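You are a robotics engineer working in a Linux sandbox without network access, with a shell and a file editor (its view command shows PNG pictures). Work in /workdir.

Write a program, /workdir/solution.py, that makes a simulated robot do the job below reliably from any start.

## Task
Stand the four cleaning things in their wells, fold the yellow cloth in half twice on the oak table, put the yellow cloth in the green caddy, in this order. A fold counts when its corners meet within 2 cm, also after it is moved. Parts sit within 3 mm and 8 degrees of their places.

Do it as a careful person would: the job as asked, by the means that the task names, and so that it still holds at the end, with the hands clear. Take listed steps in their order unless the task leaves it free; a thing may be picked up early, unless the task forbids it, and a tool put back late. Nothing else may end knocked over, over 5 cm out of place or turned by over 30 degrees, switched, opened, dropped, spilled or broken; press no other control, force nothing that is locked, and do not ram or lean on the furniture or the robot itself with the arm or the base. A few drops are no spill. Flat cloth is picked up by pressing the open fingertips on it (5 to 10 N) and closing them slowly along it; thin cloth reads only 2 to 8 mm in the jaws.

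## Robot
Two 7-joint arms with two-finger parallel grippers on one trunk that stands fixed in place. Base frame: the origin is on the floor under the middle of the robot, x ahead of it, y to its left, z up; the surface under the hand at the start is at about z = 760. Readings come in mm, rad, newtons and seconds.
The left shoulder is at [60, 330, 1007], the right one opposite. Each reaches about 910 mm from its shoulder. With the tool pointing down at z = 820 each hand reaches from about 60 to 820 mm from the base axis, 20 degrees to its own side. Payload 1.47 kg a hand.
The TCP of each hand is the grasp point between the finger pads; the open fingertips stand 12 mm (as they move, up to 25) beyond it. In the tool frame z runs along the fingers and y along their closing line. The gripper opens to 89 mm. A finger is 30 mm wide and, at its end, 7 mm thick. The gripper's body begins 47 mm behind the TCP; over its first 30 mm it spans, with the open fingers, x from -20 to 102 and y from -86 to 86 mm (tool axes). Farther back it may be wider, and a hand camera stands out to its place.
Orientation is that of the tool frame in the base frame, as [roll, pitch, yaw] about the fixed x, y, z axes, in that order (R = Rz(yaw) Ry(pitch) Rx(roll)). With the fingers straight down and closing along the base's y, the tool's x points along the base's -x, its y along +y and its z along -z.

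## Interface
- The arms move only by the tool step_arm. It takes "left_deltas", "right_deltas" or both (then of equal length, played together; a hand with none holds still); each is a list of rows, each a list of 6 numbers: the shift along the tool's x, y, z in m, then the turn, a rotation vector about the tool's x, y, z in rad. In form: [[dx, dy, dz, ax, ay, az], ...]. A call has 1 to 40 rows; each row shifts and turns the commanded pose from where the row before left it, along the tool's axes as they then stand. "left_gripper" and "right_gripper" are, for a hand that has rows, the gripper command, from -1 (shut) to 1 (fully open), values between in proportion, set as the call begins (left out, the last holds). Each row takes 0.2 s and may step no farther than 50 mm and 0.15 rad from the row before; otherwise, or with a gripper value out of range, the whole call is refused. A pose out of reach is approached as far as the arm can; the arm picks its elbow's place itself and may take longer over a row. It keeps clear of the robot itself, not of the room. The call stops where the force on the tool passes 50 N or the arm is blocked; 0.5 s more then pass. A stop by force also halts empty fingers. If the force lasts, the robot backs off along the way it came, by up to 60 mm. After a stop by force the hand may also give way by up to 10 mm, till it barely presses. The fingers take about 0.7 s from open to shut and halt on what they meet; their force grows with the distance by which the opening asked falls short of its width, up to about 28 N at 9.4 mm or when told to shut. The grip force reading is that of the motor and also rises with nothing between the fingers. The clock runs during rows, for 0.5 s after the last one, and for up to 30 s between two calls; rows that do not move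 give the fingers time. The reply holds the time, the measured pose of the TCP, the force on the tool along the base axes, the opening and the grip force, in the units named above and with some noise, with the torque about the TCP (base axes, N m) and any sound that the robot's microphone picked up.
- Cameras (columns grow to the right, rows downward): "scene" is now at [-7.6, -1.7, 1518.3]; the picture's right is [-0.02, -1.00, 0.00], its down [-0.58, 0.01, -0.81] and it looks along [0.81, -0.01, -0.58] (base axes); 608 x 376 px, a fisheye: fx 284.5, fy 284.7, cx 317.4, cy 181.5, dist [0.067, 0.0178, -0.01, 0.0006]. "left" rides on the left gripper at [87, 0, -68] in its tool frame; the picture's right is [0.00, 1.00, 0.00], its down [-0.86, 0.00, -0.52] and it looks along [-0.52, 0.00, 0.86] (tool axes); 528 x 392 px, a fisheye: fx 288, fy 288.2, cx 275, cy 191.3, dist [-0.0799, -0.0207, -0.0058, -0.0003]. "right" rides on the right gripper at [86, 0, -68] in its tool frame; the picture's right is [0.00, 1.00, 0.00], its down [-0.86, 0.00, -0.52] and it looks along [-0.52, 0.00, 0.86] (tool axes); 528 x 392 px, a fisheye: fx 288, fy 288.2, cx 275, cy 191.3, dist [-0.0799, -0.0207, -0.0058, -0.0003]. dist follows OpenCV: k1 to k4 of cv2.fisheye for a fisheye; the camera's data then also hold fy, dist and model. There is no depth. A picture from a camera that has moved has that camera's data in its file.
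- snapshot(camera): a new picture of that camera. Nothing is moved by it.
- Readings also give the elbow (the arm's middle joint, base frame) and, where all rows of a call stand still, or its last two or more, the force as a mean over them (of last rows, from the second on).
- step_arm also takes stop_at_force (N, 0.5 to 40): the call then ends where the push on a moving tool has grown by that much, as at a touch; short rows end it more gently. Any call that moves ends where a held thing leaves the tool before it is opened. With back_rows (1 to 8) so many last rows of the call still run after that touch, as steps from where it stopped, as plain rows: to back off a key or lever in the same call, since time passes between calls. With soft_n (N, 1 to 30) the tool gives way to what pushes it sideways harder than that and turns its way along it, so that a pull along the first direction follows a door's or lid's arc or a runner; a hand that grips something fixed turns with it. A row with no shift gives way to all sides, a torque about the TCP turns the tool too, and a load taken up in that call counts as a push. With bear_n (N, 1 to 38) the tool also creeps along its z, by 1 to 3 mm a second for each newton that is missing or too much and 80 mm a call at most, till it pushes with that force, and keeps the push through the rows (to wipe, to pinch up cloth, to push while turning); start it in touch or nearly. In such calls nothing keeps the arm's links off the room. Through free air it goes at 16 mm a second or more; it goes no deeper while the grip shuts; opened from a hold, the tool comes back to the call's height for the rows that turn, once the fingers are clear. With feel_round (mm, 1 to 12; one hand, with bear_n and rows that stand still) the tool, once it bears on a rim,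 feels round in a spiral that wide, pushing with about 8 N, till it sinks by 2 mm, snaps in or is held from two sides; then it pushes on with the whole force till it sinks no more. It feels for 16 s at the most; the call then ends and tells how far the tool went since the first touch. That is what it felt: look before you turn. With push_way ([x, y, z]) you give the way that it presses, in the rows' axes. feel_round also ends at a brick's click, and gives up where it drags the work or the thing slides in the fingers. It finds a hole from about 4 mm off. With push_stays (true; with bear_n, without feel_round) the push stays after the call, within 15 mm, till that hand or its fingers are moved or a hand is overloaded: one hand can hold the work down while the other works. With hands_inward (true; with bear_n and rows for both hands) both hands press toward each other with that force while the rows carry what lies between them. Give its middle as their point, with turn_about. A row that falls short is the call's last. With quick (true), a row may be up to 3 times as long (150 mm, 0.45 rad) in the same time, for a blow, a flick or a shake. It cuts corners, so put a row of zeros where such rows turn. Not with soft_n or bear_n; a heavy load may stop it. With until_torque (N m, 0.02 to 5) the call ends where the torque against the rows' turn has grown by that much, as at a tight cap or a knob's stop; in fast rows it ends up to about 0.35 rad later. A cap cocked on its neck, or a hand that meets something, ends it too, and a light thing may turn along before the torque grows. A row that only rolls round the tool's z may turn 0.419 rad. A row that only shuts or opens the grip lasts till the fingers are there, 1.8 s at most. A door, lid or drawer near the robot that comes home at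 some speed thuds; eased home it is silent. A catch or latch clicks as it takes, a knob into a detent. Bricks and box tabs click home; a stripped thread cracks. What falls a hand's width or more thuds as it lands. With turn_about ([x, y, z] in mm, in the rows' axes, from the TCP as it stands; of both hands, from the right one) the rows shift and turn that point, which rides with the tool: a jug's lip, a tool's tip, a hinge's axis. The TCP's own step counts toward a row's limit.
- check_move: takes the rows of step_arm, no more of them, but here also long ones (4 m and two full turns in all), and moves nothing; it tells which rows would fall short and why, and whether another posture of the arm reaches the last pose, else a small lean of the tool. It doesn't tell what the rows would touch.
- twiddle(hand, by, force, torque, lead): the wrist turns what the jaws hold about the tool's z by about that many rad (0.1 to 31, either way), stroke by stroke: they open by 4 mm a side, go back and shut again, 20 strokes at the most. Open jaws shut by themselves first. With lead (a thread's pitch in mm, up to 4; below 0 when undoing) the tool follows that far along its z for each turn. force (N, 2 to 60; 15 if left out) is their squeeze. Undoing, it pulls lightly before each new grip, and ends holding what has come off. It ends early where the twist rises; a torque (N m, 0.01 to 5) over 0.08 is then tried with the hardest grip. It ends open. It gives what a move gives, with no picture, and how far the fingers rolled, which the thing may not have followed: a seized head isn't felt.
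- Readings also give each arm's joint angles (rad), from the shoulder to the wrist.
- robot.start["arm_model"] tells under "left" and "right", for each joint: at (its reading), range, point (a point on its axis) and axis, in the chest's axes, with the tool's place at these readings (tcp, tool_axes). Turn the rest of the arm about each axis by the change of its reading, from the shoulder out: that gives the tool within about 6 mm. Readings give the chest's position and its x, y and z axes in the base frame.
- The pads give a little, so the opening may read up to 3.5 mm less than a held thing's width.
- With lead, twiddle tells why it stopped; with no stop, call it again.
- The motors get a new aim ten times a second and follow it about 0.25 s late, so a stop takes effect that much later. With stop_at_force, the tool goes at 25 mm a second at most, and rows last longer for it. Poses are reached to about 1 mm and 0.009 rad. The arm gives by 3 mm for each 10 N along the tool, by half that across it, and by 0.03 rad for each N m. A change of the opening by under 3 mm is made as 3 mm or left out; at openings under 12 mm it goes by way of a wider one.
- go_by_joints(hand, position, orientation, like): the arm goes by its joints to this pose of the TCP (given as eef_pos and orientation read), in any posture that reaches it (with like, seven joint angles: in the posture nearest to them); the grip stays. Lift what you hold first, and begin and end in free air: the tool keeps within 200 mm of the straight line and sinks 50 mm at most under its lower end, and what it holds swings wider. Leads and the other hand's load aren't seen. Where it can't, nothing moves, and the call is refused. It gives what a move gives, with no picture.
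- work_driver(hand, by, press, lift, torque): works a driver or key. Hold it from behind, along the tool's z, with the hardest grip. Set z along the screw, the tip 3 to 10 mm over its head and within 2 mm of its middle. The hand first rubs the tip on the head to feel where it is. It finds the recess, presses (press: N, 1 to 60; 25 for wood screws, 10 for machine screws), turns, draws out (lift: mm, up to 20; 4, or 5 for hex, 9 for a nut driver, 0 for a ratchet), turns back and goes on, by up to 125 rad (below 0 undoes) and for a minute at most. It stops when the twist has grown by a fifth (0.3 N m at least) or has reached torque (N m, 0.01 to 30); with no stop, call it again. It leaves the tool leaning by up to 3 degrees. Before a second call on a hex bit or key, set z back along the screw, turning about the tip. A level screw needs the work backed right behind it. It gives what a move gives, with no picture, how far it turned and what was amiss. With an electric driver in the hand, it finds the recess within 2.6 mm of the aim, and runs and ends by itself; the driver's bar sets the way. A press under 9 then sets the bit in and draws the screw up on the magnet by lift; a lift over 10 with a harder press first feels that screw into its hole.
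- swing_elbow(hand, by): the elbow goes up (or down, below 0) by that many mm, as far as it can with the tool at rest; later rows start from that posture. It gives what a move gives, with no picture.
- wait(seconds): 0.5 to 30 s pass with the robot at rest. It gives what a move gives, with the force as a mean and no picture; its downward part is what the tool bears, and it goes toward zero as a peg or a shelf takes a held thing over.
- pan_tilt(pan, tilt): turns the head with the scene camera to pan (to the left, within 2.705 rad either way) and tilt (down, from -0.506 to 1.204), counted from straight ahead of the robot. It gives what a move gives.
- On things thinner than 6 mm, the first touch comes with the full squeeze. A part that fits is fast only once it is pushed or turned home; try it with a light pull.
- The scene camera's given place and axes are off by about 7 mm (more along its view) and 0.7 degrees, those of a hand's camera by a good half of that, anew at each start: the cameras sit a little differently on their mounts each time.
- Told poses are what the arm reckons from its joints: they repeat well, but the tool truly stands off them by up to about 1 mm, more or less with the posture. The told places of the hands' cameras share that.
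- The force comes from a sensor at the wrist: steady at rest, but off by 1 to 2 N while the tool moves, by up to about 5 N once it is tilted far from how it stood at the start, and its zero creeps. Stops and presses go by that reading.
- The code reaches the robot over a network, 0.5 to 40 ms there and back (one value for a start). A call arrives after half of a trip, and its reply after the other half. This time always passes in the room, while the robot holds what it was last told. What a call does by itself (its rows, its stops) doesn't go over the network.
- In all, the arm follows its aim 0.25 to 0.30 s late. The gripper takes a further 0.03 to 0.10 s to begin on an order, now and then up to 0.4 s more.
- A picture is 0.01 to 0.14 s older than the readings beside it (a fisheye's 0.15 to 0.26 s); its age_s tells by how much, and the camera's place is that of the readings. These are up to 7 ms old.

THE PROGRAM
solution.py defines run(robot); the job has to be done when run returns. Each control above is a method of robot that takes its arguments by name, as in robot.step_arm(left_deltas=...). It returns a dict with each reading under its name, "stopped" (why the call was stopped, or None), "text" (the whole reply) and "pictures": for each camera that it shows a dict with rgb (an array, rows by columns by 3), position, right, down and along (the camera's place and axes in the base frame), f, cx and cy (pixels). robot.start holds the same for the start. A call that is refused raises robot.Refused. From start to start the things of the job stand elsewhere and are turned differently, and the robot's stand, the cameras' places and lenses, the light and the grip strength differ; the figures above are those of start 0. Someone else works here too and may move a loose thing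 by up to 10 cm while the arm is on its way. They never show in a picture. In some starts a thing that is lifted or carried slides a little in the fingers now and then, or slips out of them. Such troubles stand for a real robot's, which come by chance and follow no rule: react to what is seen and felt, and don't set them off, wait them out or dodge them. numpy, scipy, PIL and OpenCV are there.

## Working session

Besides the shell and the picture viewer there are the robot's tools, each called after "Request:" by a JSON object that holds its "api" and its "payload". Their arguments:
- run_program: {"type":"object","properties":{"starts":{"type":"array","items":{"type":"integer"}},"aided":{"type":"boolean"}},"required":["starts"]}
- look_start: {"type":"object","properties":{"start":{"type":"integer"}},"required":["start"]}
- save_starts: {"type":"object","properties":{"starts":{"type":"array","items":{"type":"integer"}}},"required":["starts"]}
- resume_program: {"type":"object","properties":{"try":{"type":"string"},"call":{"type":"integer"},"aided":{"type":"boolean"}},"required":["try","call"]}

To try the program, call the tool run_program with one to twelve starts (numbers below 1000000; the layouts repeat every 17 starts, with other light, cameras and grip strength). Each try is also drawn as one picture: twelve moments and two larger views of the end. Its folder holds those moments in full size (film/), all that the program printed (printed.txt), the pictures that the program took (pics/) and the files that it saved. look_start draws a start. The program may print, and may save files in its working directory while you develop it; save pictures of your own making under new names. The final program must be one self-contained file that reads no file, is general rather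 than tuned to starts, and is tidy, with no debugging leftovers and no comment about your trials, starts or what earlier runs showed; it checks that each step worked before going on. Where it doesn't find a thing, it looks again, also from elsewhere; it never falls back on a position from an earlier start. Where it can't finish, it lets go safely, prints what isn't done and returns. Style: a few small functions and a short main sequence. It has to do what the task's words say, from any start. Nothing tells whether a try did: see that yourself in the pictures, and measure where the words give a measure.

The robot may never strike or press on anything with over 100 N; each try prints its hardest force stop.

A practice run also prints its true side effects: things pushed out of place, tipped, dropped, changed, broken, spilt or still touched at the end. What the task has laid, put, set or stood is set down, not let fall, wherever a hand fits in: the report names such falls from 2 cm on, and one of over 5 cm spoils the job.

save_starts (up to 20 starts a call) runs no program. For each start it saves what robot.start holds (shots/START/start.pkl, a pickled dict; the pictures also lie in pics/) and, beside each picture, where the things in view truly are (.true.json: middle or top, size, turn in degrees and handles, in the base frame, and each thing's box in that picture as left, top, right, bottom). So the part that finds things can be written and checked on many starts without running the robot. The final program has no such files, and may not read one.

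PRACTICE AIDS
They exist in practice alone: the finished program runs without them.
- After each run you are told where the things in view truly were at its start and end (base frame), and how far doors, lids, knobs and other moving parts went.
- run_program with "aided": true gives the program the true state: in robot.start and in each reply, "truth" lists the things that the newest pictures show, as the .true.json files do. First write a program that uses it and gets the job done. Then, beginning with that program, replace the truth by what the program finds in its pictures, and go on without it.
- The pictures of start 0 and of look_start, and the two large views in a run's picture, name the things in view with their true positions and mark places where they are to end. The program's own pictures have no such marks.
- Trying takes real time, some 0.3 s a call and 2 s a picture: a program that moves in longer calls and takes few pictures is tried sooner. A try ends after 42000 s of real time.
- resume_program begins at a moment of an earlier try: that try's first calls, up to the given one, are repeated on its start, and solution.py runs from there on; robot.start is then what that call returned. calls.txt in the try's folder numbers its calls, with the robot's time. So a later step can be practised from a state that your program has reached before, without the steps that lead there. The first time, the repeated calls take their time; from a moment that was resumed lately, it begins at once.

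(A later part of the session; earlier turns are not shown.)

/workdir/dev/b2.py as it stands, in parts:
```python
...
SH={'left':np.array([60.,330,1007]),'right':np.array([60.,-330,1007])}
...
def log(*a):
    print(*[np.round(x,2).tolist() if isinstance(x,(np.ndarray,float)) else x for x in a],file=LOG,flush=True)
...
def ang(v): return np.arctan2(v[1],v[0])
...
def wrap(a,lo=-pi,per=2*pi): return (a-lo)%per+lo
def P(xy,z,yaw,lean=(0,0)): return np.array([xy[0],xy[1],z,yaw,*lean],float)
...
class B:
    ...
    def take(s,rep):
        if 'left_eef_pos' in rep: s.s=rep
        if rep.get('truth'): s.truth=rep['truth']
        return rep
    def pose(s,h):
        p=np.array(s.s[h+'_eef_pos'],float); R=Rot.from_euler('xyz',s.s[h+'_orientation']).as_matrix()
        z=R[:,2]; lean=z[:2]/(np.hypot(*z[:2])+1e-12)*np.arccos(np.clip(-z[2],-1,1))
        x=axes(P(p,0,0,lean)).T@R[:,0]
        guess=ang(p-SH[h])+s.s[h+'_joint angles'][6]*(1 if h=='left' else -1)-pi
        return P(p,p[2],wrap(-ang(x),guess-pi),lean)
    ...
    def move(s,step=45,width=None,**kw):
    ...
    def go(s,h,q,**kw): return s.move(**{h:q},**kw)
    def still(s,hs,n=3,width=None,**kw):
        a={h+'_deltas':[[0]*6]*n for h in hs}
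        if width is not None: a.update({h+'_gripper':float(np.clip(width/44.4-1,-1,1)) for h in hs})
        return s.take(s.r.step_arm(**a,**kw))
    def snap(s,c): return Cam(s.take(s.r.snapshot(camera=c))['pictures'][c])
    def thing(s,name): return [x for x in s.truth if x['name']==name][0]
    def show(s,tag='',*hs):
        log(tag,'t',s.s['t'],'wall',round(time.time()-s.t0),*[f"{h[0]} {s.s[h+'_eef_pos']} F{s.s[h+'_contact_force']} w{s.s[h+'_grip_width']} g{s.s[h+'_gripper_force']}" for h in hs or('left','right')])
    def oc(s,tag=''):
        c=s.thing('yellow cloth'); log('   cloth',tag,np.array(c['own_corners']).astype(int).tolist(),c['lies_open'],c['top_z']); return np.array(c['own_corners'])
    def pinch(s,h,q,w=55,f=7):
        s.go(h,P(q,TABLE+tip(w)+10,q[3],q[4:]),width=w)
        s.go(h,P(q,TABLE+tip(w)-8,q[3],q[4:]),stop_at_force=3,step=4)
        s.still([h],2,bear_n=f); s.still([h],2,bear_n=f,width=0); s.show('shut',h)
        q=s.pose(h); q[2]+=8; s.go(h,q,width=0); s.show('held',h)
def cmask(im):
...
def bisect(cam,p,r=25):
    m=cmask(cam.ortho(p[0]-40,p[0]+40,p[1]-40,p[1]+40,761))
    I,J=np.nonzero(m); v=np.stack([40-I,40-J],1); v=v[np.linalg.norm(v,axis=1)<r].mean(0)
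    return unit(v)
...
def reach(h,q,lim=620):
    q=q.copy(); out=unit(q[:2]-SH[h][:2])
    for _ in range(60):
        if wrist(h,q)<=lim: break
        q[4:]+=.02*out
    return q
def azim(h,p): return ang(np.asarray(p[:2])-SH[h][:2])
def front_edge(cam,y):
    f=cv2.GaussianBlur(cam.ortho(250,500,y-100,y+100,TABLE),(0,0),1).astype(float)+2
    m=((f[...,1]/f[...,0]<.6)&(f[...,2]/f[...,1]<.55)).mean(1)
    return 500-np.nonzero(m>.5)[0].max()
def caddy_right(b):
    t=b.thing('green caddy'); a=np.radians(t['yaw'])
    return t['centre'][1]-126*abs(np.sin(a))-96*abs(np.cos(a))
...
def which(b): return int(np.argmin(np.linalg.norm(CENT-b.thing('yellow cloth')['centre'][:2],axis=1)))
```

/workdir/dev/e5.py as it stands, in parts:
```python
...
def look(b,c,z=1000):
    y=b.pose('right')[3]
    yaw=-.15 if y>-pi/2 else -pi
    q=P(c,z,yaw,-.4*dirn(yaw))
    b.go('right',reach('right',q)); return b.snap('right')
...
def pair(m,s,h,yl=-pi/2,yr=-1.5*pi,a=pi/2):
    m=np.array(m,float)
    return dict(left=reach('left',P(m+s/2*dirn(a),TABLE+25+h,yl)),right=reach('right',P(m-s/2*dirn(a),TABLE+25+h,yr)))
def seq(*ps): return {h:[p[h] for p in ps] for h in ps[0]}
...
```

```bash
cd /workdir; for d in $(ls -d runs/* | tail -4); do echo $d; grep -v "^shut" $d/log.txt | cut -c1-200; done
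```

```text
runs/007_start0
   cloth  [[614, -122, 767], [551, -170, 761], [543, -313, 761], [700, -167, 762]] 0.27 813.0
xe 438 yl 60.15
SHORT right [-1.0, -1.6, -5.9, 0.0, 0.0, 0.0] 
held t 17.8 wall 75 r [685.4, -177.8, 788.4] F[-0.2, -0.1, 0.1] w2.9 g6.6
goal [636.89, -30.0]
   cloth  [[617, -125, 761], [551, -171, 761], [686, -286, 761], [650, -13, 761]] 0.4 814.0
left [639.3, -27.47, 860.0, -2.21, 0.0, 0.0] -2.21
right [675.2, -271.6, 860.0, -4.07, 0.0, 0.0] 2.21
SHORT left [-1.9, 1.2, -6.1, 0.0, -0.01, 0.0] 
held t 35.8 wall 163 l [639.3, -27.0, 787.5] F[0.0, 0.1, 0.1] w2.3 g28.2
SHORT right [-2.5, -1.7, -6.0, -0.0, -0.01, 0.0] 
held t 41.3 wall 205 r [675.0, -272.1, 788.2] F[-0.2, -0.1, 0.3] w1.6 g26.9
hang t 44.4 wall 229 l [497.6, 27.2, 1084.5] F[0.3, 0.2, -0.3] w2.3 g27.5 r [497.8, -185.6, 1084.9] F[-0.2, 0.2, 0.0] w1.6 g28.4
   cloth  [[488, 66, 831], [443, -194, 834], [504, -197, 1047], [497, 43, 1064]] 0.22 1074.0
taut t 47.6 wall 255 l [497.7, 48.6, 1085.0] F[-0.2, -1.7, -0.2] w2.3 g27.5 r [498.2, -207.0, 1085.8] F[0.1, 1.9, -0.4] w1.6 g28.4
   cloth  [[540, 55, 835], [489, -198, 826], [511, -210, 1059], [497, 65, 1064]] 0.16 1075.0
span 255.6
   cloth  [[504, 55, 835], [458, -197, 825], [470, -210, 1058], [459, 61, 1064]] 0.15 1075.0
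   cloth half [[543, -50, 761], [527, -196, 762], [636, -210, 887], [623, 61, 894]] 0.39 904.0
 t 54.4 wall 318 l [623.3, 45.1, 914.4] F[0.1, -0.1, 0.3] w2.3 g27.8 r [624.1, -205.2, 913.8] F[0.0, 0.3, 0.1] w1.6 g27.9
width 146.87 1.46
   cloth down [[573, -62, 761], [530, -199, 761], [543, -249, 763], [554, 12, 773]] 0.26 795.0
   cloth open [[569, -65, 761], [533, -200, 761], [551, -239, 769], [539, 8, 773]] 0.27 793.0
   cloth FOLD1 [[569, -65, 761], [533, -201, 761], [554, -241, 766], [547, 13, 765]] 0.28 794.0
gaps [-22.0, 78.0, 4.0] [21.0, -40.0, 5.0]
   cloth  [[569, -65, 761], [533, -201, 761], [554, -241, 766], [547, 13, 765]] 0.28 794.0
held t 79.6 wall 540 r [617.0, -128.4, 790.6] F[0.2, 0.2, -0.3] w3.6 g3.4
   cloth up [[577, -139, 791], [551, -151, 771], [590, -179, 822], [617, -62, 827]] 0.14 943.0
   cloth down [[578, -109, 770], [539, -139, 761], [609, -102, 767], [600, -29, 761]] 0.21 818.0
   cloth FOLD2 [[577, -111, 766], [537, -143, 761], [610, -105, 766], [600, -29, 764]] 0.22 818.0
 t 92.5 wall 679 l [400.2, 200.4, 1050.5] F[0.0, 0.1, 0.0] w44.8 g0.0 r [582.2, -44.8, 1000.4] F[0.3, 0.1, 0.3] w45.5 g0.0
runs/007_start12
   cloth  [[602, -260, 770], [571, -327, 761], [608, -451, 764], [700, -263, 761]] 0.27 822.0
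xe 431 yl -215.47
SHORT right [-1.9, 0.7, -5.9, 0.0, -0.01, 0.0] 
held t 23.5 wall 88 r [688.4, -276.2, 788.2] F[0.0, -0.2, -0.2] w2.4 g28.0
goal [466.04, -215.47]
   cloth  [[513, -266, 761], [562, -328, 761], [669, -315, 761], [438, -201, 772]] 0.31 807.0
left [449.41, -214.92, 860.0, -1.05, 0.0, 0.0] -0.88
right [653.1, -306.56, 860.0, -3.63, 0.0, 0.0] 2.65
SHORT left [-1.9, 1.0, -6.8, 0.0, 0.0, 0.0] 
held t 44.9 wall 195 l [449.4, -215.5, 787.8] F[0.2, 0.1, -0.1] w2.8 g28.3
SHORT right [-2.1, -1.6, -5.4, 0.0, -0.01, -0.01] 
held t 50.6 wall 242 r [653.3, -306.5, 788.1] F[0.0, 0.0, -0.2] w1.6 g28.1
hang t 53.9 wall 271 l [490.5, -247.9, 1083.1] F[0.1, 0.1, -0.9] w2.8 g27.7 r [489.9, -463.7, 1084.0] F[-0.2, 0.2, -0.4] w1.6 g28.4
   cloth  [[505, -238, 847], [457, -442, 815], [497, -460, 1047], [494, -240, 1067]] 0.18 1086.0
taut t 58.1 wall 300 l [490.5, -216.2, 1086.2] F[-0.1, -1.7, -0.2] w2.8 g27.7 r [491.8, -493.6, 1085.9] F[-0.1, 2.1, -0.2] w1.6 g27.8
   cloth  [[507, -220, 845], [461, -444, 819], [503, -480, 1061], [493, -208, 1071]] 0.11 1088.0
span 277.4
   cloth  [[458, -219, 842], [415, -449, 818], [463, -479, 1060], [453, -210, 1070]] 0.14 1086.0
   cloth half [[513, -218, 761], [492, -457, 762], [618, -477, 875], [620, -212, 899]] 0.38 919.0
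 t 64.7 wall 369 l [615.2, -220.3, 914.9] F[-0.3, -0.1, 0.1] w2.8 g27.8 r [616.4, -490.3, 914.7] F[-0.1, -0.1, 0.7] w1.6 g28.1
width 239.92 1.48
   cloth down [[503, -215, 761], [491, -455, 761], [500, -456, 762], [522, -194, 779]] 0.31 799.0
   cloth open [[491, -221, 762], [492, -457, 762], [496, -455, 767], [505, -204, 775]] 0.3 800.0
   cloth FOLD1 [[491, -221, 762], [492, -457, 762], [496, -455, 766], [513, -206, 770]] 0.31 803.0
gaps [22.0, 15.0, 8.0] [4.0, 2.0, 4.0]
   cloth  [[491, -221, 762], [492, -457, 762], [496, -455, 766], [513, -206, 770]] 0.31 803.0
held t 90.8 wall 625 r [564.4, -336.5, 790.8] F[0.2, -0.1, -0.4] w2.8 g28.0
   cloth up [[510, -339, 775], [560, -352, 784], [526, -373, 828], [549, -285, 809]] 0.11 942.0
   cloth down [[503, -332, 768], [549, -332, 764], [517, -299, 789], [549, -261, 765]] 0.2 813.0
   cloth FOLD2 [[494, -345, 765], [545, -350, 763], [514, -316, 786], [546, -275, 765]] 0.21 811.0
 t 103.2 wall 762 l [400.2, 198.7, 1050.9] F[0.1, 0.1, -0.1] w44.8 g0.1 r [546.7, -264.0, 1000.1] F[0.1, 0.2, -0.2] w45.6 g0.0
runs/007_start4
   cloth  [[504, -208, 761], [432, -256, 761], [405, -385, 761], [579, -250, 761]] 0.27 823.0
xe 334 yl -20.0
held t 23.4 wall 90 r [566.3, -262.2, 790.3] F[-0.6, -0.4, 0.1] w2.9 g5.7
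goal [566.33, -110.0]
   cloth  [[505, -208, 761], [431, -256, 761], [620, -352, 761], [569, -88, 761]] 0.42 809.0
left [566.33, -105.8, 860.0, -1.72, 0.0, 0.0] -1.72
right [612.86, -335.48, 860.0, -4.3, 0.0, 0.0] 1.98
held t 49.0 wall 207 l [565.7, -105.3, 788.8] F[0.1, -0.3, -0.1] w2.9 g12.8
held t 58.8 wall 284 r [612.6, -335.1, 789.5] F[-0.4, -0.1, -0.2] w2.9 g10.6
hang t 62.2 wall 315 l [393.6, -52.2, 1084.0] F[-0.2, 0.0, 0.0] w2.9 g12.0 r [394.2, -267.6, 1085.3] F[-0.2, -0.4, -0.3] w2.9 g10.5
   cloth  [[409, -40, 837], [365, -234, 818], [395, -282, 1068], [394, -38, 1065]] 0.19 1088.0
taut t 65.5 wall 347 l [393.6, -29.6, 1085.6] F[0.1, -2.2, -0.2] w2.9 g11.9 r [394.8, -290.2, 1085.8] F[-0.4, 1.6, -0.4] w2.9 g10.7
   cloth  [[437, -48, 840], [382, -250, 815], [395, -305, 1068], [394, -16, 1066]] 0.11 1089.0
span 260.6
   cloth  [[396, -44, 839], [338, -250, 815], [355, -301, 1067], [355, -18, 1066]] 0.12 1089.0
   cloth half [[452, -45, 762], [400, -267, 762], [520, -303, 897], [520, -19, 896]] 0.37 919.0
 t 72.4 wall 429 l [520.0, -32.9, 915.1] F[0.2, -0.5, 0.2] w2.9 g11.8 r [519.8, -288.2, 914.3] F[-0.7, -0.4, -0.2] w2.9 g10.9
width 228.01 1.34
   cloth down [[468, -43, 761], [399, -267, 762], [402, -295, 775], [460, -23, 774]] 0.32 797.0
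   cloth open [[457, -48, 762], [400, -267, 762], [416, -301, 767], [451, -29, 782]] 0.32 800.0
   cloth FOLD1 [[457, -48, 761], [400, -267, 762], [418, -301, 764], [477, -26, 792]] 0.32 808.0
gaps [20.0, 22.0, 31.0] [18.0, -34.0, 2.0]
   cloth  [[457, -48, 761], [400, -267, 762], [418, -301, 764], [477, -26, 792]] 0.32 808.0
held t 95.4 wall 609 r [476.5, -289.7, 790.3] F[-0.5, -0.6, 0.0] w0.0 g18.6
   cloth up [[457, -48, 762], [418, -278, 762], [446, -309, 769], [476, -26, 793]] 0.33 808.0
   cloth down [[457, -48, 762], [418, -278, 762], [446, -309, 769], [476, -26, 793]] 0.33 808.0
   cloth FOLD2 [[455, -47, 761], [418, -278, 762], [446, -309, 768], [470, -26, 791]] 0.33 806.0
 t 108.3 wall 663 l [400.1, 199.4, 1050.6] F[0.0, -0.2, -0.1] w44.5 g0.0 r [463.1, -152.8, 1000.0] F[-0.1, 0.1, 0.5] w45.2 g0.0
runs/007_start6
   cloth  [[474, -204, 768], [436, -270, 761], [483, -402, 761], [534, -187, 761]] 0.27 812.0
xe 382 yl -113.13
held t 22.8 wall 88 r [525.8, -203.2, 790.0] F[0.1, 0.0, 0.2] w2.9 g7.7
goal [526.22, -113.13]
   cloth  [[476, -204, 761], [436, -270, 761], [586, -354, 761], [520, -81, 761]] 0.38 813.0
left [521.73, -98.92, 860.0, -1.47, 0.0, 0.0] -1.47
right [576.98, -338.42, 860.0, -4.19, 0.0, 0.0] 2.1
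SHORT left [-1.1, 2.2, -5.5, 0.0, 0.0, 0.01] 
held t 41.3 wall 171 l [521.4, -99.3, 788.1] F[0.1, 0.3, 0.0] w2.9 g27.8
SHORT right [-2.8, -0.8, -6.3, -0.0, -0.01, 0.0] 
held t 47.5 wall 218 r [577.1, -338.6, 787.7] F[0.1, 0.1, 0.0] w1.9 g27.8
hang t 50.7 wall 243 l [442.1, -145.2, 1084.9] F[0.1, 0.3, -0.3] w2.9 g27.7 r [442.4, -359.0, 1086.2] F[-0.1, 0.0, -0.2] w1.9 g28.0
   cloth  [[447, -146, 837], [400, -331, 827], [442, -372, 1060], [441, -139, 1083]] 0.17 1085.0
taut t 54.5 wall 272 l [441.8, -118.2, 1084.5] F[0.0, -1.7, -0.4] w2.9 g28.2 r [442.5, -387.2, 1084.7] F[0.2, 1.6, -0.3] w1.9 g28.1
   cloth  [[462, -120, 830], [411, -351, 833], [442, -390, 1050], [441, -111, 1083]] 0.11 1084.0
span 269.0
   cloth  [[410, -113, 830], [376, -351, 830], [402, -389, 1051], [401, -114, 1084]] 0.1 1085.0
   cloth half [[482, -119, 761], [471, -372, 762], [567, -388, 880], [567, -115, 913]] 0.36 914.0
 t 61.2 wall 334 l [567.3, -121.2, 914.7] F[0.1, 0.0, -0.4] w2.9 g28.1 r [567.1, -384.4, 913.9] F[-0.1, -0.1, -0.1] w1.9 g27.7
width 253.24 1.53
   cloth down [[480, -116, 766], [462, -372, 762], [482, -378, 761], [491, -110, 791]] 0.32 794.0
   cloth open [[480, -115, 763], [462, -372, 762], [467, -367, 763], [482, -103, 778]] 0.32 802.0
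   cloth FOLD1 [[480, -115, 763], [462, -372, 762], [476, -374, 762], [489, -100, 776]] 0.32 803.0
gaps [9.0, 15.0, 13.0] [14.0, -2.0, 0.0]
   cloth  [[480, -115, 763], [462, -372, 762], [476, -374, 762], [489, -100, 776]] 0.32 803.0
SHORT right [-2.6, -0.6, -5.5, 0.0, -0.01, -0.0] 
held t 91.2 wall 595 r [536.2, -367.6, 789.6] F[0.0, -0.2, 0.5] w3.2 g11.5
   cloth up [[467, -118, 761], [564, -259, 815], [566, -260, 846], [491, -101, 776]] 0.19 901.0
   cloth down [[465, -119, 761], [574, -159, 789], [553, -142, 779], [468, -109, 764]] 0.14 817.0
   cloth FOLD2 [[465, -120, 761], [589, -166, 780], [540, -132, 784], [468, -112, 769]] 0.17 816.0
 t 104.1 wall 724 l [400.0, 200.4, 1050.4] F[0.2, 0.5, -0.2] w44.8 g0.2 r [522.3, -155.0, 999.8] F[-0.2, -0.1, -1.3] w44.8 g0.1
```

```bash
cd /workdir; ls runs/007_start6/pics/*.png | xargs -n1 basename | tr '\n' ' '; python3 - <<'E'
import glob,cv2,numpy as np
rows=[]
for s in (0,6,12,4):
    d=f'/workdir/runs/007_start{s}/pics/'
    sc=sorted(glob.glob(d+'*scene.png')); r=sorted(glob.glob(d+'*right.png')); l=sorted(glob.glob(d+'*left.png'))
    ims=[cv2.resize(cv2.imread(f)[70:290,170:430],(354,300)) for f in sc[1:3]]+[cv2.resize(cv2.imread(f)[40:340,80:450],(370,300)) for f in (l[1],r[-3],r[-1])]
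    rows.append(np.hstack(ims))
cv2.imwrite('/workdir/v/a.png',np.vstack(rows))
E
```

```text
000_left.png 000_right.png 000_scene.png 004_right.png 018_right.png 038_scene.png 040_scene.png 041_left.png 042_right.png 044_left.png 045_right.png 052_right.png 061_right.png 063_scene.png 069_right.png 
```

View /workdir/v/a.png

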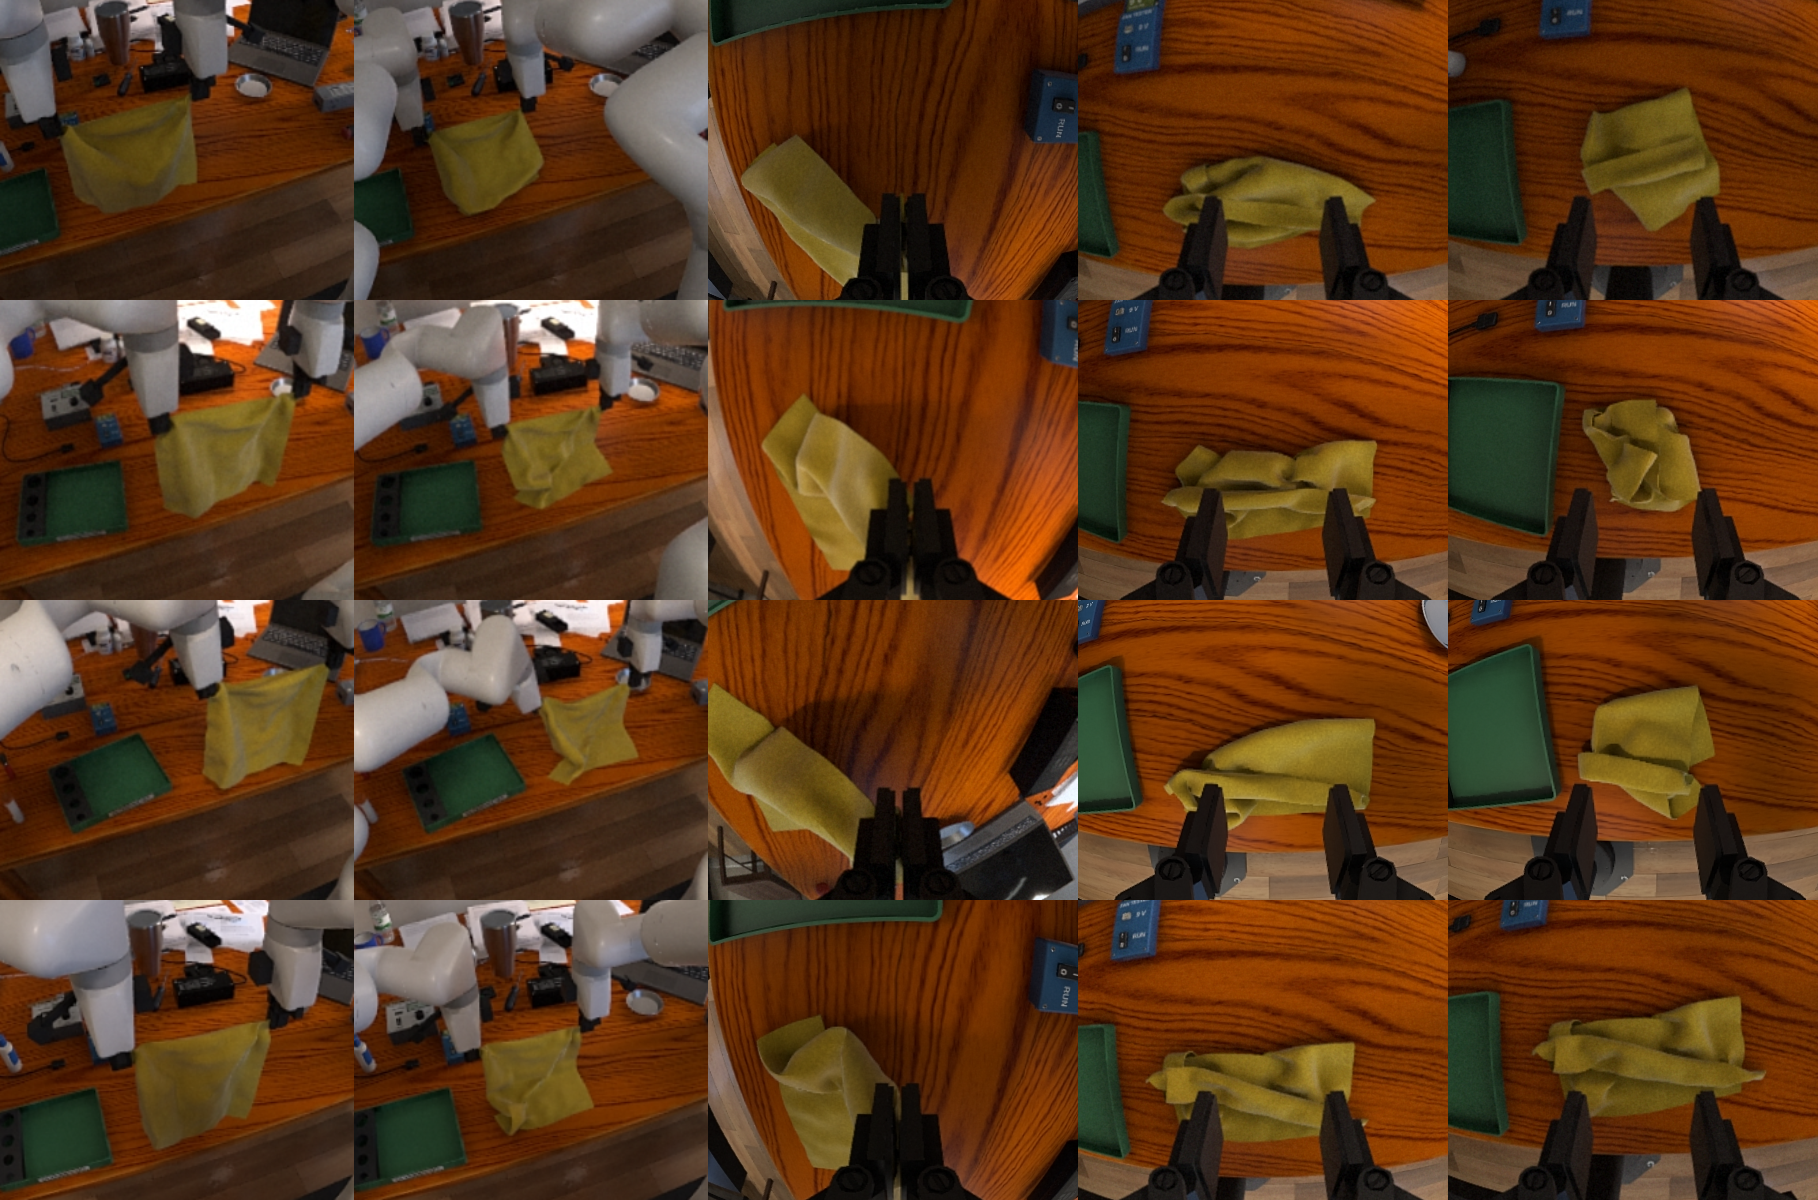

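```bash
cd /workdir
cat > dev/e6.py <<'E'
def spread(b,inset,w):
    c=np.array(b.thing('yellow cloth')['centre']); yl=caddy_right(b)-55
    b.move(right=P(c,1000,-.1,(-.4,0)),left=P([400,200],1050,-1.2))
    cam=b.snap('right'); oc=b.oc(); xe=front_edge(cam,c[1]); log('xe',xe,'yl',yl)
    if np.linalg.norm(oc[3][:2]-SH['left'][:2])>706:
        d=bisect(cam,oc[3]); yaw=wrap(ang(d),-2*pi); p=oc[3][:2]+14*d
        b.go('right',reach('right',P(p,860,yaw),640),width=50); b.pinch('right',P(p,0,yaw),w=50)
        gy=min(c[1]+160,yl); goal=np.array([min(p[0],60+np.sqrt(680**2-(330-gy)**2)),gy]); y2=-pi/2; log('goal',goal)
        b.go('right',[P(p,850,yaw),P(goal-[0,30],840,y2),P(goal,793,y2)],step=25)
        b.still(['right'],3,width=50); b.go('right',P(goal,880,y2))
        cam=look(b,c+[0,40,0]); oc=b.oc()
    Q={}
    for h,k in(('left',3),('right',2)):
        d=bisect(cam,oc[k]); p=oc[k][:2]+inset*d
        yaw=min(wrap(ang(d),-1.5*pi),azim(h,p)-.1) if h=='left' else max(wrap(ang(d),-2.5*pi),azim(h,p)-2*pi+.15)
        Q[h]=P(p,860,yaw)
    b.move(**Q,width=w)
    for h in Q: b.pinch(h,Q[h],w=w)
    return xe,yl
def rep(b,tag):
    b.snap('scene'); c=b.thing('yellow cloth'); o=np.array(c['own_corners'])
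    log(tag,'open',c['lies_open'],'sides',np.linalg.norm(o-np.roll(o,-1,0),axis=1).round(),'c0,c1',o[:2].astype(int).tolist(),'t',b.s['t'])
def run(robot):
    b=B(robot); st=which(b)
    inset,w={6:(2,40),5:(8,45),4:(2,40),10:(8,45)}[st]
    robot.pan_tilt(pan=-.35,tilt=.85)
    xe,yl=spread(b,inset,w)
    y=min(yl-140,-150); H=290
    b.move(**seq({h:reach(h,b.pose(h)+[0,0,90,0,0,0]) for h in SH},pair([xe+60,y],225,H)),step=30); b.oc()
    s=225
    while s<320:
        s+=8; b.move(**pair([xe+60,y],s,H)); f=(b.s['right_contact_force'][1]-b.s['left_contact_force'][1])/2
        o=np.array(b.thing('yellow cloth')['own_corners']); log('span',s,f,np.linalg.norm(o[2]-o[3]))
        if f>.7: break
    s-=10
    S=lambda *pts:seq(*[pair([xe+x,y],s,h) for x,h in pts])
    b.move(**S((60,H))); rep(b,'hang')
    b.move(**S((-60,H),(-50,60),(60,30),(290,15)),step=25); rep(b,'edge')
    b.move(**S((290,H),(330,H)),step=40); b.move(**S((290,H-40),(220,H-75),(30,15)),step=25); rep(b,'toward')
    b.move(**S((30,H),(-20,H)),step=40); b.move(**S((40,H-40),(110,H-80),(290,15)),step=48); rep(b,'fast away')
    b.move(**S((290,H),(330,H)),step=40); b.move(**S((250,H-50),(150,100),(30,15)),step=48); rep(b,'fast toward')
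    b.move(**S((30,6))); b.still(SH,3,width=45); b.move(**{h:reach(h,b.pose(h)+[0,0,110,0,0,0]) for h in SH},step=25)
    b.go('left',P([400,200],1050,-1.2)); look(b,[xe+170,y]); rep(b,'free'); b.oc()
E
python3 - <<'E'
s=open('/workdir/dev/e5.py').read()
def part(name):
    i=s.index('def '+name); j=s.index('\ndef ',i+1); return s[i:j+1]
t=open('/workdir/dev/b2.py').read()+part('look')+part('pair')+part('seq')
t=t.replace("q=s.pose(h); q[2]+=8; s.go(h,q,width=0); s.show('held',h)","q=s.pose(h); q[2]+=10; s.take(s.r.step_arm(**{h+'_deltas':[[0,0,-.01,0,0,0]],h+'_gripper':-1.})); s.show('held',h)").replace("; s.show('shut',h)","")
open('/workdir/dev/b2.py','w').write(t)
E
cat dev/b2.py dev/cam.py dev/e6.py > solution.py
```

```text
(no output)
```

Request:
{"api": "run_program", "payload": {"starts": [6,5,4,10], "aided": true}}

```text
start 6: the program ran to its end; ended at 80 s after 47 calls; force stops 1, the hardest at 50 N; side effects: none; picture: runs/008_start6/film.png
truly, at the start (base frame, mm): green caddy middle [534.0, 80.0, 773.0], turned -98.0 degrees; screen spray middle [402.0, 386.0, 818.0], turned -33.0 degrees; alcohol bottle middle [500.0, 369.0, 805.0], turned 42.0 degrees; swab tube middle [550.0, 303.0, 804.0], turned 35.0 degrees; lens brush middle [695.0, 321.0, 805.0], turned -124.0 degrees; yellow cloth middle [468.0, -270.0, 774.0], its own corners [[474.0, -204.0, 768.0], [436.0, -270.0, 761.0], [483.0, -402.0, 761.0], [534.0, -187.0, 761.0]], 27% lying open; green caddy top [529.0, 51.0, 764.0], turned -98.0 degrees; fan tester switch middle [705.0, -42.0, 788.0], turned to -9.0 degrees (shut -9.0, open 9.0); fan tester middle [740.0, -50.0, 776.0], turned -90.0 degrees; mains connector middle [715.0, 74.0, 767.0], turned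 0.0 degrees; fan tester battery middle [782.0, -50.0, 771.0], turned -90.0 degrees; current dial middle [827.0, 23.0, 825.0], turned to -0.0 degrees (shut 0.0, open 240.0)
truly, at the end (base frame, mm): green caddy middle [568.0, 133.0, 773.0], turned -94.0 degrees; screen spray middle [402.0, 386.0, 818.0], turned -33.0 degrees; alcohol bottle middle [500.0, 369.0, 805.0], turned 42.0 degrees; swab tube middle [550.0, 303.0, 804.0], turned 35.0 degrees; lens brush middle [695.0, 321.0, 805.0], turned -124.0 degrees; yellow cloth middle [580.0, -379.0, 769.0], its own corners [[591.0, -378.0, 761.0], [631.0, -469.0, 761.0], [403.0, -404.0, 771.0], [656.0, -339.0, 797.0]], 35% lying open; oak table top [920.0, -420.0, 760.0], turned -90.0 degrees; green caddy top [567.0, 104.0, 764.0], turned -94.0 degrees; fan tester switch middle [705.0, -42.0, 788.0], turned to -9.0 degrees (shut -9.0, open 9.0); fan tester middle [740.0, -50.0, 776.0], turned -90.0 degrees; base cover middle [841.0, -368.0, 800.0], turned -94.0 degrees; fan tester battery middle [782.0, -50.0, 771.0], turned -90.0 degrees; power brick middle [841.0, -374.0, 780.0], turned -94.0 degrees; cross screwdriver middle [903.0, -260.0, 773.0], turned -29.0 degrees; current dial middle [827.0, 23.0, 825.0], turned to -0.0 degrees (shut 0.0, open 240.0); mains connector middle [715.0, 74.0, 767.0], turned 0.0 degrees
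truly, parts that move: fan tester switch turns from -9 (shut) to 9 (open) degrees: -9 at the start, -9 to -9 on the way, -9 at the end; current dial turns from 0 (shut) to 240 (open) degrees: -0 at the start, -0 to -0 on the way, -0 at the end; load switch turns from -9 (shut) to 9 (open) degrees: -9 at the start, -9 to -9 on the way, -9 at the end

start 5: the program ran to its end; ended at 88 s after 53 calls; force stops 0; side effects: none; picture: runs/008_start5/film.png
truly, at the start (base frame, mm): green caddy middle [532.0, 247.0, 773.0], turned -172.0 degrees; screen spray middle [577.0, 442.0, 818.0], turned 170.0 degrees; alcohol bottle middle [724.0, 472.0, 805.0], turned -3.0 degrees; swab tube middle [482.0, 467.0, 804.0], turned 84.0 degrees; lens brush middle [716.0, 394.0, 805.0], turned -84.0 degrees; yellow cloth middle [547.0, -99.0, 777.0], its own corners [[581.0, -36.0, 768.0], [516.0, -81.0, 761.0], [515.0, -222.0, 761.0], [649.0, -79.0, 762.0]], 25% lying open; green caddy top [503.0, 243.0, 764.0], turned -172.0 degrees; fan tester switch middle [705.0, 58.0, 788.0], turned to -9.0 degrees (shut -9.0, open 9.0); fan tester middle [741.0, 50.0, 776.0], turned -90.0 degrees; mains connector middle [715.0, 173.0, 767.0], turned 0.0 degrees; fan tester battery middle [782.0, 50.0, 771.0], turned -90.0 degrees; current dial middle [827.0, 123.0, 825.0], turned to -0.0 degrees (shut 0.0, open 240.0)
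truly, at the end (base frame, mm): green caddy middle [532.0, 247.0, 773.0], turned -172.0 degrees; screen spray middle [577.0, 442.0, 818.0], turned 170.0 degrees; alcohol bottle middle [724.0, 472.0, 805.0], turned -3.0 degrees; swab tube middle [482.0, 467.0, 804.0], turned 84.0 degrees; lens brush middle [716.0, 394.0, 805.0], turned -84.0 degrees; yellow cloth middle [505.0, -150.0, 763.0], its own corners [[643.0, 1.0, 765.0], [631.0, -293.0, 761.0], [426.0, -298.0, 761.0], [400.0, -12.0, 766.0]], 82% lying open; oak table top [920.0, -320.0, 760.0], turned -90.0 degrees; green caddy top [503.0, 243.0, 764.0], turned -172.0 degrees; fan tester switch middle [705.0, 58.0, 788.0], turned to -9.0 degrees (shut -9.0, open 9.0); fan tester middle [741.0, 50.0, 776.0], turned -90.0 degrees; base cover middle [841.0, -269.0, 800.0], turned -94.0 degrees; fan tester battery middle [782.0, 50.0, 771.0], turned -90.0 degrees; cross screwdriver middle [903.0, -161.0, 773.0], turned -29.0 degrees; power brick middle [841.0, -275.0, 780.0], turned -94.0 degrees; mains connector middle [715.0, 173.0, 767.0], turned 0.0 degrees; current dial middle [827.0, 123.0, 825.0], turned to -0.0 degrees (shut 0.0, open 240.0)
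truly, parts that move: fan tester switch turns from -9 (shut) to 9 (open) degrees: -9 at the start, -9 to -9 on the way, -9 at the end; current dial turns from 0 (shut) to 240 (open) degrees: -0 at the start, -0 to -0 on the way, -0 at the end; quiet fan rotor turns from 0 (shut) to 360 (open) degrees: 0 at the start, 0 to 0 on the way, 0 at the end; load switch turns from -9 (shut) to 9 (open) degrees: -9 at the start, -9 to -9 on the way, -9 at the end

start 4: the program ran to its end; ended at 96 s after 56 calls; force stops 0; side effects: none; picture: runs/008_start4/film.png
truly, at the start (base frame, mm): green caddy middle [454.0, 161.0, 773.0], turned -90.0 degrees; screen spray middle [701.0, 235.0, 818.0], turned 43.0 degrees; alcohol bottle middle [397.0, 371.0, 805.0], turned -63.0 degrees; swab tube middle [456.0, 377.0, 804.0], turned -136.0 degrees; lens brush middle [696.0, 388.0, 805.0], turned -99.0 degrees; yellow cloth middle [473.0, -270.0, 777.0], its own corners [[504.0, -208.0, 761.0], [432.0, -256.0, 761.0], [405.0, -385.0, 761.0], [579.0, -250.0, 761.0]], 27% lying open; green caddy top [454.0, 132.0, 764.0], turned -90.0 degrees; mains connector middle [665.0, 123.0, 767.0], turned 0.0 degrees; fan tester switch middle [655.0, 8.0, 788.0], turned to -9.0 degrees (shut -9.0, open 9.0); fan tester middle [690.0, 0.0, 776.0], turned -90.0 degrees; load switch middle [779.0, 131.0, 818.0], turned to -9.0 degrees (shut -9.0, open 9.0)
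truly, at the end (base frame, mm): green caddy middle [454.0, 161.0, 773.0], turned -90.0 degrees; screen spray middle [701.0, 235.0, 818.0], turned 43.0 degrees; alcohol bottle middle [397.0, 371.0, 805.0], turned -63.0 degrees; swab tube middle [456.0, 377.0, 804.0], turned -136.0 degrees; lens brush middle [696.0, 388.0, 805.0], turned -99.0 degrees; yellow cloth middle [466.0, -148.0, 762.0], its own corners [[594.0, 15.0, 761.0], [617.0, -278.0, 761.0], [373.0, -307.0, 773.0], [357.0, -15.0, 774.0]], 89% lying open; oak table top [870.0, -370.0, 760.0], turned -90.0 degrees; green caddy top [454.0, 132.0, 764.0], turned -90.0 degrees; fan tester switch middle [660.0, 8.0, 788.0], turned to -9.0 degrees (shut -9.0, open 9.0); fan tester middle [696.0, 0.0, 776.0], turned -89.0 degrees; fan tester battery middle [738.0, 0.0, 771.0], turned -89.0 degrees; base cover middle [791.0, -319.0, 800.0], turned -94.0 degrees; cross screwdriver middle [853.0, -211.0, 773.0], turned -29.0 degrees; mains connector middle [665.0, 123.0, 767.0], turned 0.0 degrees; power brick middle [791.0, -325.0, 780.0], turned -94.0 degrees; current dial middle [777.0, 73.0, 825.0], turned to -0.0 degrees (shut 0.0, open 240.0)
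truly, parts that move: fan tester switch turns from -9 (shut) to 9 (open) degrees: -9 at the start, -9 to -9 on the way, -9 at the end; load switch turns from -9 (shut) to 9 (open) degrees: -9 at the start, -9 to -9 on the way, -9 at the end; blower rotor turns from 0 (shut) to 360 (open) degrees: 0 at the start, 0 to 0 on the way, 0 at the end; current dial turns from 0 (shut) to 240 (open) degrees: -0 at the start, -0 to -0 on the way, -0 at the end

start 10: the program crashed; ended at 31 s after 14 calls; force stops 0; side effects: none; picture: runs/008_start10/film.png
truly, at the start (base frame, mm): green caddy middle [552.0, 147.0, 773.0], turned -91.0 degrees; screen spray middle [729.0, 434.0, 818.0], turned 142.0 degrees; alcohol bottle middle [712.0, 151.0, 805.0], turned 37.0 degrees; swab tube middle [567.0, 341.0, 804.0], turned -79.0 degrees; lens brush middle [691.0, 222.0, 805.0], turned -98.0 degrees; yellow cloth middle [577.0, -186.0, 776.0], its own corners [[580.0, -130.0, 769.0], [535.0, -189.0, 761.0], [580.0, -310.0, 761.0], [661.0, -107.0, 761.0]], 27% lying open; green caddy top [551.0, 118.0, 764.0], turned -91.0 degrees; fan tester switch middle [755.0, 8.0, 788.0], turned to -9.0 degrees (shut -9.0, open 9.0); fan tester middle [790.0, 0.0, 776.0], turned -90.0 degrees
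truly, at the end (base frame, mm): green caddy middle [552.0, 147.0, 773.0], turned -91.0 degrees; screen spray middle [729.0, 434.0, 818.0], turned 142.0 degrees; alcohol bottle middle [712.0, 151.0, 805.0], turned 37.0 degrees; swab tube middle [567.0, 341.0, 804.0], turned -79.0 degrees; lens brush middle [691.0, 222.0, 805.0], turned -98.0 degrees; yellow cloth middle [596.0, -159.0, 774.0], its own corners [[590.0, -131.0, 764.0], [535.0, -189.0, 761.0], [689.0, -277.0, 761.0], [645.0, -10.0, 762.0]], 39% lying open; green caddy top [551.0, 118.0, 764.0], turned -91.0 degrees; fan tester switch middle [755.0, 8.0, 788.0], turned to -9.0 degrees (shut -9.0, open 9.0); fan tester middle [790.0, 0.0, 776.0], turned -90.0 degrees; fan tester battery middle [832.0, 0.0, 771.0], turned -90.0 degrees; mains connector middle [765.0, 123.0, 767.0], turned 0.0 degrees; cross screwdriver middle [953.0, -211.0, 773.0], turned -29.0 degrees; base cover middle [891.0, -319.0, 800.0], turned -94.0 degrees; current dial middle [877.0, 73.0, 825.0], turned to -0.0 degrees (shut 0.0, open 240.0); power brick middle [891.0, -325.0, 780.0], turned -94.0 degrees; load switch middle [879.0, 131.0, 818.0], turned to -9.0 degrees (shut -9.0, open 9.0)
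truly, parts that move: fan tester switch turns from -9 (shut) to 9 (open) degrees: -9 at the start, -9 to -9 on the way, -9 at the end; current dial turns from 0 (shut) to 240 (open) degrees: -0 at the start, -0 to -0 on the way, -0 at the end; load switch turns from -9 (shut) to 9 (open) degrees: -9 at the start, -9 to -9 on the way, -9 at the end
solution.py:73: RuntimeWarning: Mean of empty slice.
  I,J=np.nonzero(m); v=np.stack([40-I,40-J],1); v=v[np.linalg.norm(v,axis=1)<r].mean(0)
  ret = um.true_divide(
Traceback (most recent call last):
  File "solution.py", line 160, in run
    xe,yl=spread(b,inset,w)
          ~~~~~~^^^^^^^^^^^
  File "solution.py", line 150, in spread
    b.move(**Q,width=w)
    ~~~~~~^^^^^^^^^^^^^
  File "solution.py", line 37, in move
    n=max(1,*[int(np.ceil(max(np.linalg.norm((w[k+1]-w[k])[:3])/step,np.linalg.norm((w[k+1]-w[k])[3:])/0.135))) for w in ways.values()])
              ~~~^^^^^^^^^^^^^^^^^^^^^^^^^^^^^^^^^^^^^^^^^^^^^^^^^^^^^^^^^^^^^^^^^^^^^^^^^^^^^^^^^^^^^^^^^^^^^^
ValueError: cannot convert float NaN to integer
```

```bash
cd /workdir; for d in $(ls -d runs/* | tail -4); do echo $d; tail -n +3 $d/log.txt | cut -c1-200; done; python3 - <<'E'
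import glob,cv2,numpy as np
rows=[]
for d in sorted(glob.glob('/workdir/runs/*'))[-4:]:
    sc=sorted(glob.glob(d+'/pics/*scene.png')); r=sorted(glob.glob(d+'/pics/*right.png'))
    ims=[cv2.resize(cv2.imread(f)[70:270,200:420],(330,300)) for f in sc[1:6]]+[cv2.resize(cv2.imread(f)[40:340,80:450],(370,300)) for f in (r[-1],)]
    rows.append(np.hstack(ims))
cv2.imwrite('/workdir/v/a.png',np.vstack(rows))
E
```

```text
runs/008_start10
held t 23.2 wall 87 r [652.1, -117.7, 791.8] F[-0.1, 0.2, -0.1] w2.4 g11.4
goal [633.32, -35.66]
   cloth  [[590, -131, 764], [535, -189, 761], [689, -277, 761], [645, -10, 762]] 0.39 811.0
runs/008_start4
held t 23.6 wall 92 r [569.0, -259.4, 791.4] F[-0.5, -0.3, 0.0] w3.2 g3.1
goal [568.89, -110.0]
   cloth  [[505, -208, 761], [431, -256, 761], [609, -362, 761], [578, -87, 771]] 0.44 808.0
held t 42.7 wall 173 l [577.2, -88.7, 790.6] F[0.3, -0.2, -0.3] w0.4 g27.6
held t 49.0 wall 210 r [607.5, -360.6, 790.4] F[-0.3, -0.1, -0.3] w2.1 g27.8
   cloth  [[384, -26, 798], [310, -244, 804], [393, -271, 1058], [393, -59, 1072]] 0.24 1072.0
span 233 -0.15 219.51
span 241 0.05 226.5
span 249 0.15 235.48
span 257 0.1 244.46
span 265 0.3 250.39
span 273 -0.05 260.43
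span 281 -0.25 267.42
span 289 0.2 275.47
span 297 0.35 283.4
span 305 1.45 290.44
hang open 0.15 sides [270.0, 269.0, 282.0, 278.0] c0,c1 [[457, -19, 802], [356, -269, 794]] t 61.2
edge open 0.94 sides [291.0, 271.0, 282.0, 280.0] c0,c1 [[345, -12, 762], [354, -303, 762]] t 67.8
toward open 0.85 sides [293.0, 258.0, 280.0, 247.0] c0,c1 [[607, 8, 761], [619, -285, 761]] t 74.6
fast away open 0.93 sides [293.0, 271.0, 281.0, 266.0] c0,c1 [[362, 2, 762], [355, -291, 762]] t 79.6
fast toward open 0.87 sides [294.0, 256.0, 283.0, 236.0] c0,c1 [[594, 15, 761], [617, -278, 761]] t 85.3
free open 0.89 sides [294.0, 246.0, 292.0, 239.0] c0,c1 [[594, 15, 761], [617, -278, 761]] t 95.6
   cloth  [[594, 15, 761], [617, -278, 761], [373, -307, 773], [357, -15, 774]] 0.89 780.0
runs/008_start5
held t 15.1 wall 49 r [639.7, -89.2, 789.6] F[-0.1, 0.1, -0.1] w2.5 g26.8
goal [639.2, 61.0]
   cloth  [[586, -43, 761], [516, -81, 761], [625, -211, 761], [649, 61, 765]] 0.39 810.0
held t 39.7 wall 164 l [645.1, 53.2, 791.7] F[0.1, 0.0, -0.2] w2.5 g8.9
held t 45.5 wall 213 r [618.1, -208.3, 790.2] F[0.0, -0.1, 0.1] w1.6 g27.3
   cloth  [[422, -7, 819], [368, -232, 827], [439, -265, 1050], [441, -34, 1056]] 0.2 1071.0
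span 233 0.25 239.08
span 241 0.25 247.1
span 249 0.2 255.07
span 257 0.25 263.07
span 265 0.15 270.09
span 273 0.55 279.06
span 281 0.75 287.06
hang open 0.12 sides [273.0, 235.0, 278.0, 253.0] c0,c1 [[458, -14, 804], [413, -283, 818]] t 56.1
edge open 0.82 sides [292.0, 245.0, 275.0, 250.0] c0,c1 [[423, 5, 761], [426, -287, 762]] t 62.6
toward open 0.79 sides [292.0, 225.0, 277.0, 236.0] c0,c1 [[646, 1, 765], [636, -291, 761]] t 69.4
fast away open 0.82 sides [293.0, 237.0, 278.0, 245.0] c0,c1 [[425, 6, 761], [433, -287, 766]] t 74.5
fast toward open 0.78 sides [294.0, 219.0, 273.0, 235.0] c0,c1 [[644, 2, 765], [632, -292, 761]] t 79.6
free open 0.82 sides [294.0, 205.0, 287.0, 243.0] c0,c1 [[643, 1, 765], [631, -293, 761]] t 88.4
   cloth  [[643, 1, 765], [631, -293, 761], [426, -298, 761], [400, -12, 766]] 0.82 783.0
runs/008_start6
held t 27.2 wall 87 l [532.3, -188.4, 788.9] F[0.0, 0.2, 0.2] w0.6 g0.1
held t 32.3 wall 114 r [484.0, -400.5, 794.4] F[0.1, 0.1, -0.4] w2.6 g27.6
   cloth  [[463, -325, 762], [446, -408, 809], [442, -362, 1055], [520, -345, 803]] 0.12 1068.0
span 233 -0.05 263.92
span 241 -0.2 263.97
span 249 -0.3 263.66
span 257 0.05 264.33
span 265 -0.15 263.81
span 273 -0.15 264.06
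span 281 -0.35 263.62
span 289 -0.2 263.25
span 297 -0.1 262.47
span 305 -0.2 264.25
span 313 -0.15 264.21
span 321 -0.1 263.03
hang open 0.12 sides [129.0, 251.0, 264.0, 74.0] c0,c1 [[466, -326, 761], [441, -444, 806]] t 44.9
edge open 0.42 sides [214.0, 255.0, 269.0, 106.0] c0,c1 [[359, -320, 670], [434, -498, 762]] t 51.6
toward open 0.35 sides [149.0, 228.0, 259.0, 126.0] c0,c1 [[541, -354, 761], [630, -473, 761]] t 58.3
fast away open 0.36 sides [151.0, 246.0, 258.0, 93.0] c0,c1 [[515, -348, 761], [435, -476, 769]] t 64.0
fast toward open 0.34 sides [99.0, 229.0, 253.0, 84.0] c0,c1 [[591, -378, 761], [631, -469, 761]] t 69.8
free open 0.35 sides [99.0, 237.0, 263.0, 84.0] c0,c1 [[591, -378, 761], [631, -469, 761]] t 79.7
   cloth  [[591, -378, 761], [631, -469, 761], [403, -404, 771], [656, -339, 797]] 0.35 797.0Traceback (most recent call last):
  File "<stdin>", line 7, in <module>
    return _nx.concatenate(arrs, 0, dtype=dtype, casting=casting)
           ~~~~~~~~~~~~~~~^^^^^^^^^^^^^^^^^^^^^^^^^^^^^^^^^^^^^^^
ValueError: all the input array dimensions except for the concatenation axis must match exactly, but along dimension 1, the array at index 0 has size 370 and the array at index 1 has size 2020
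```

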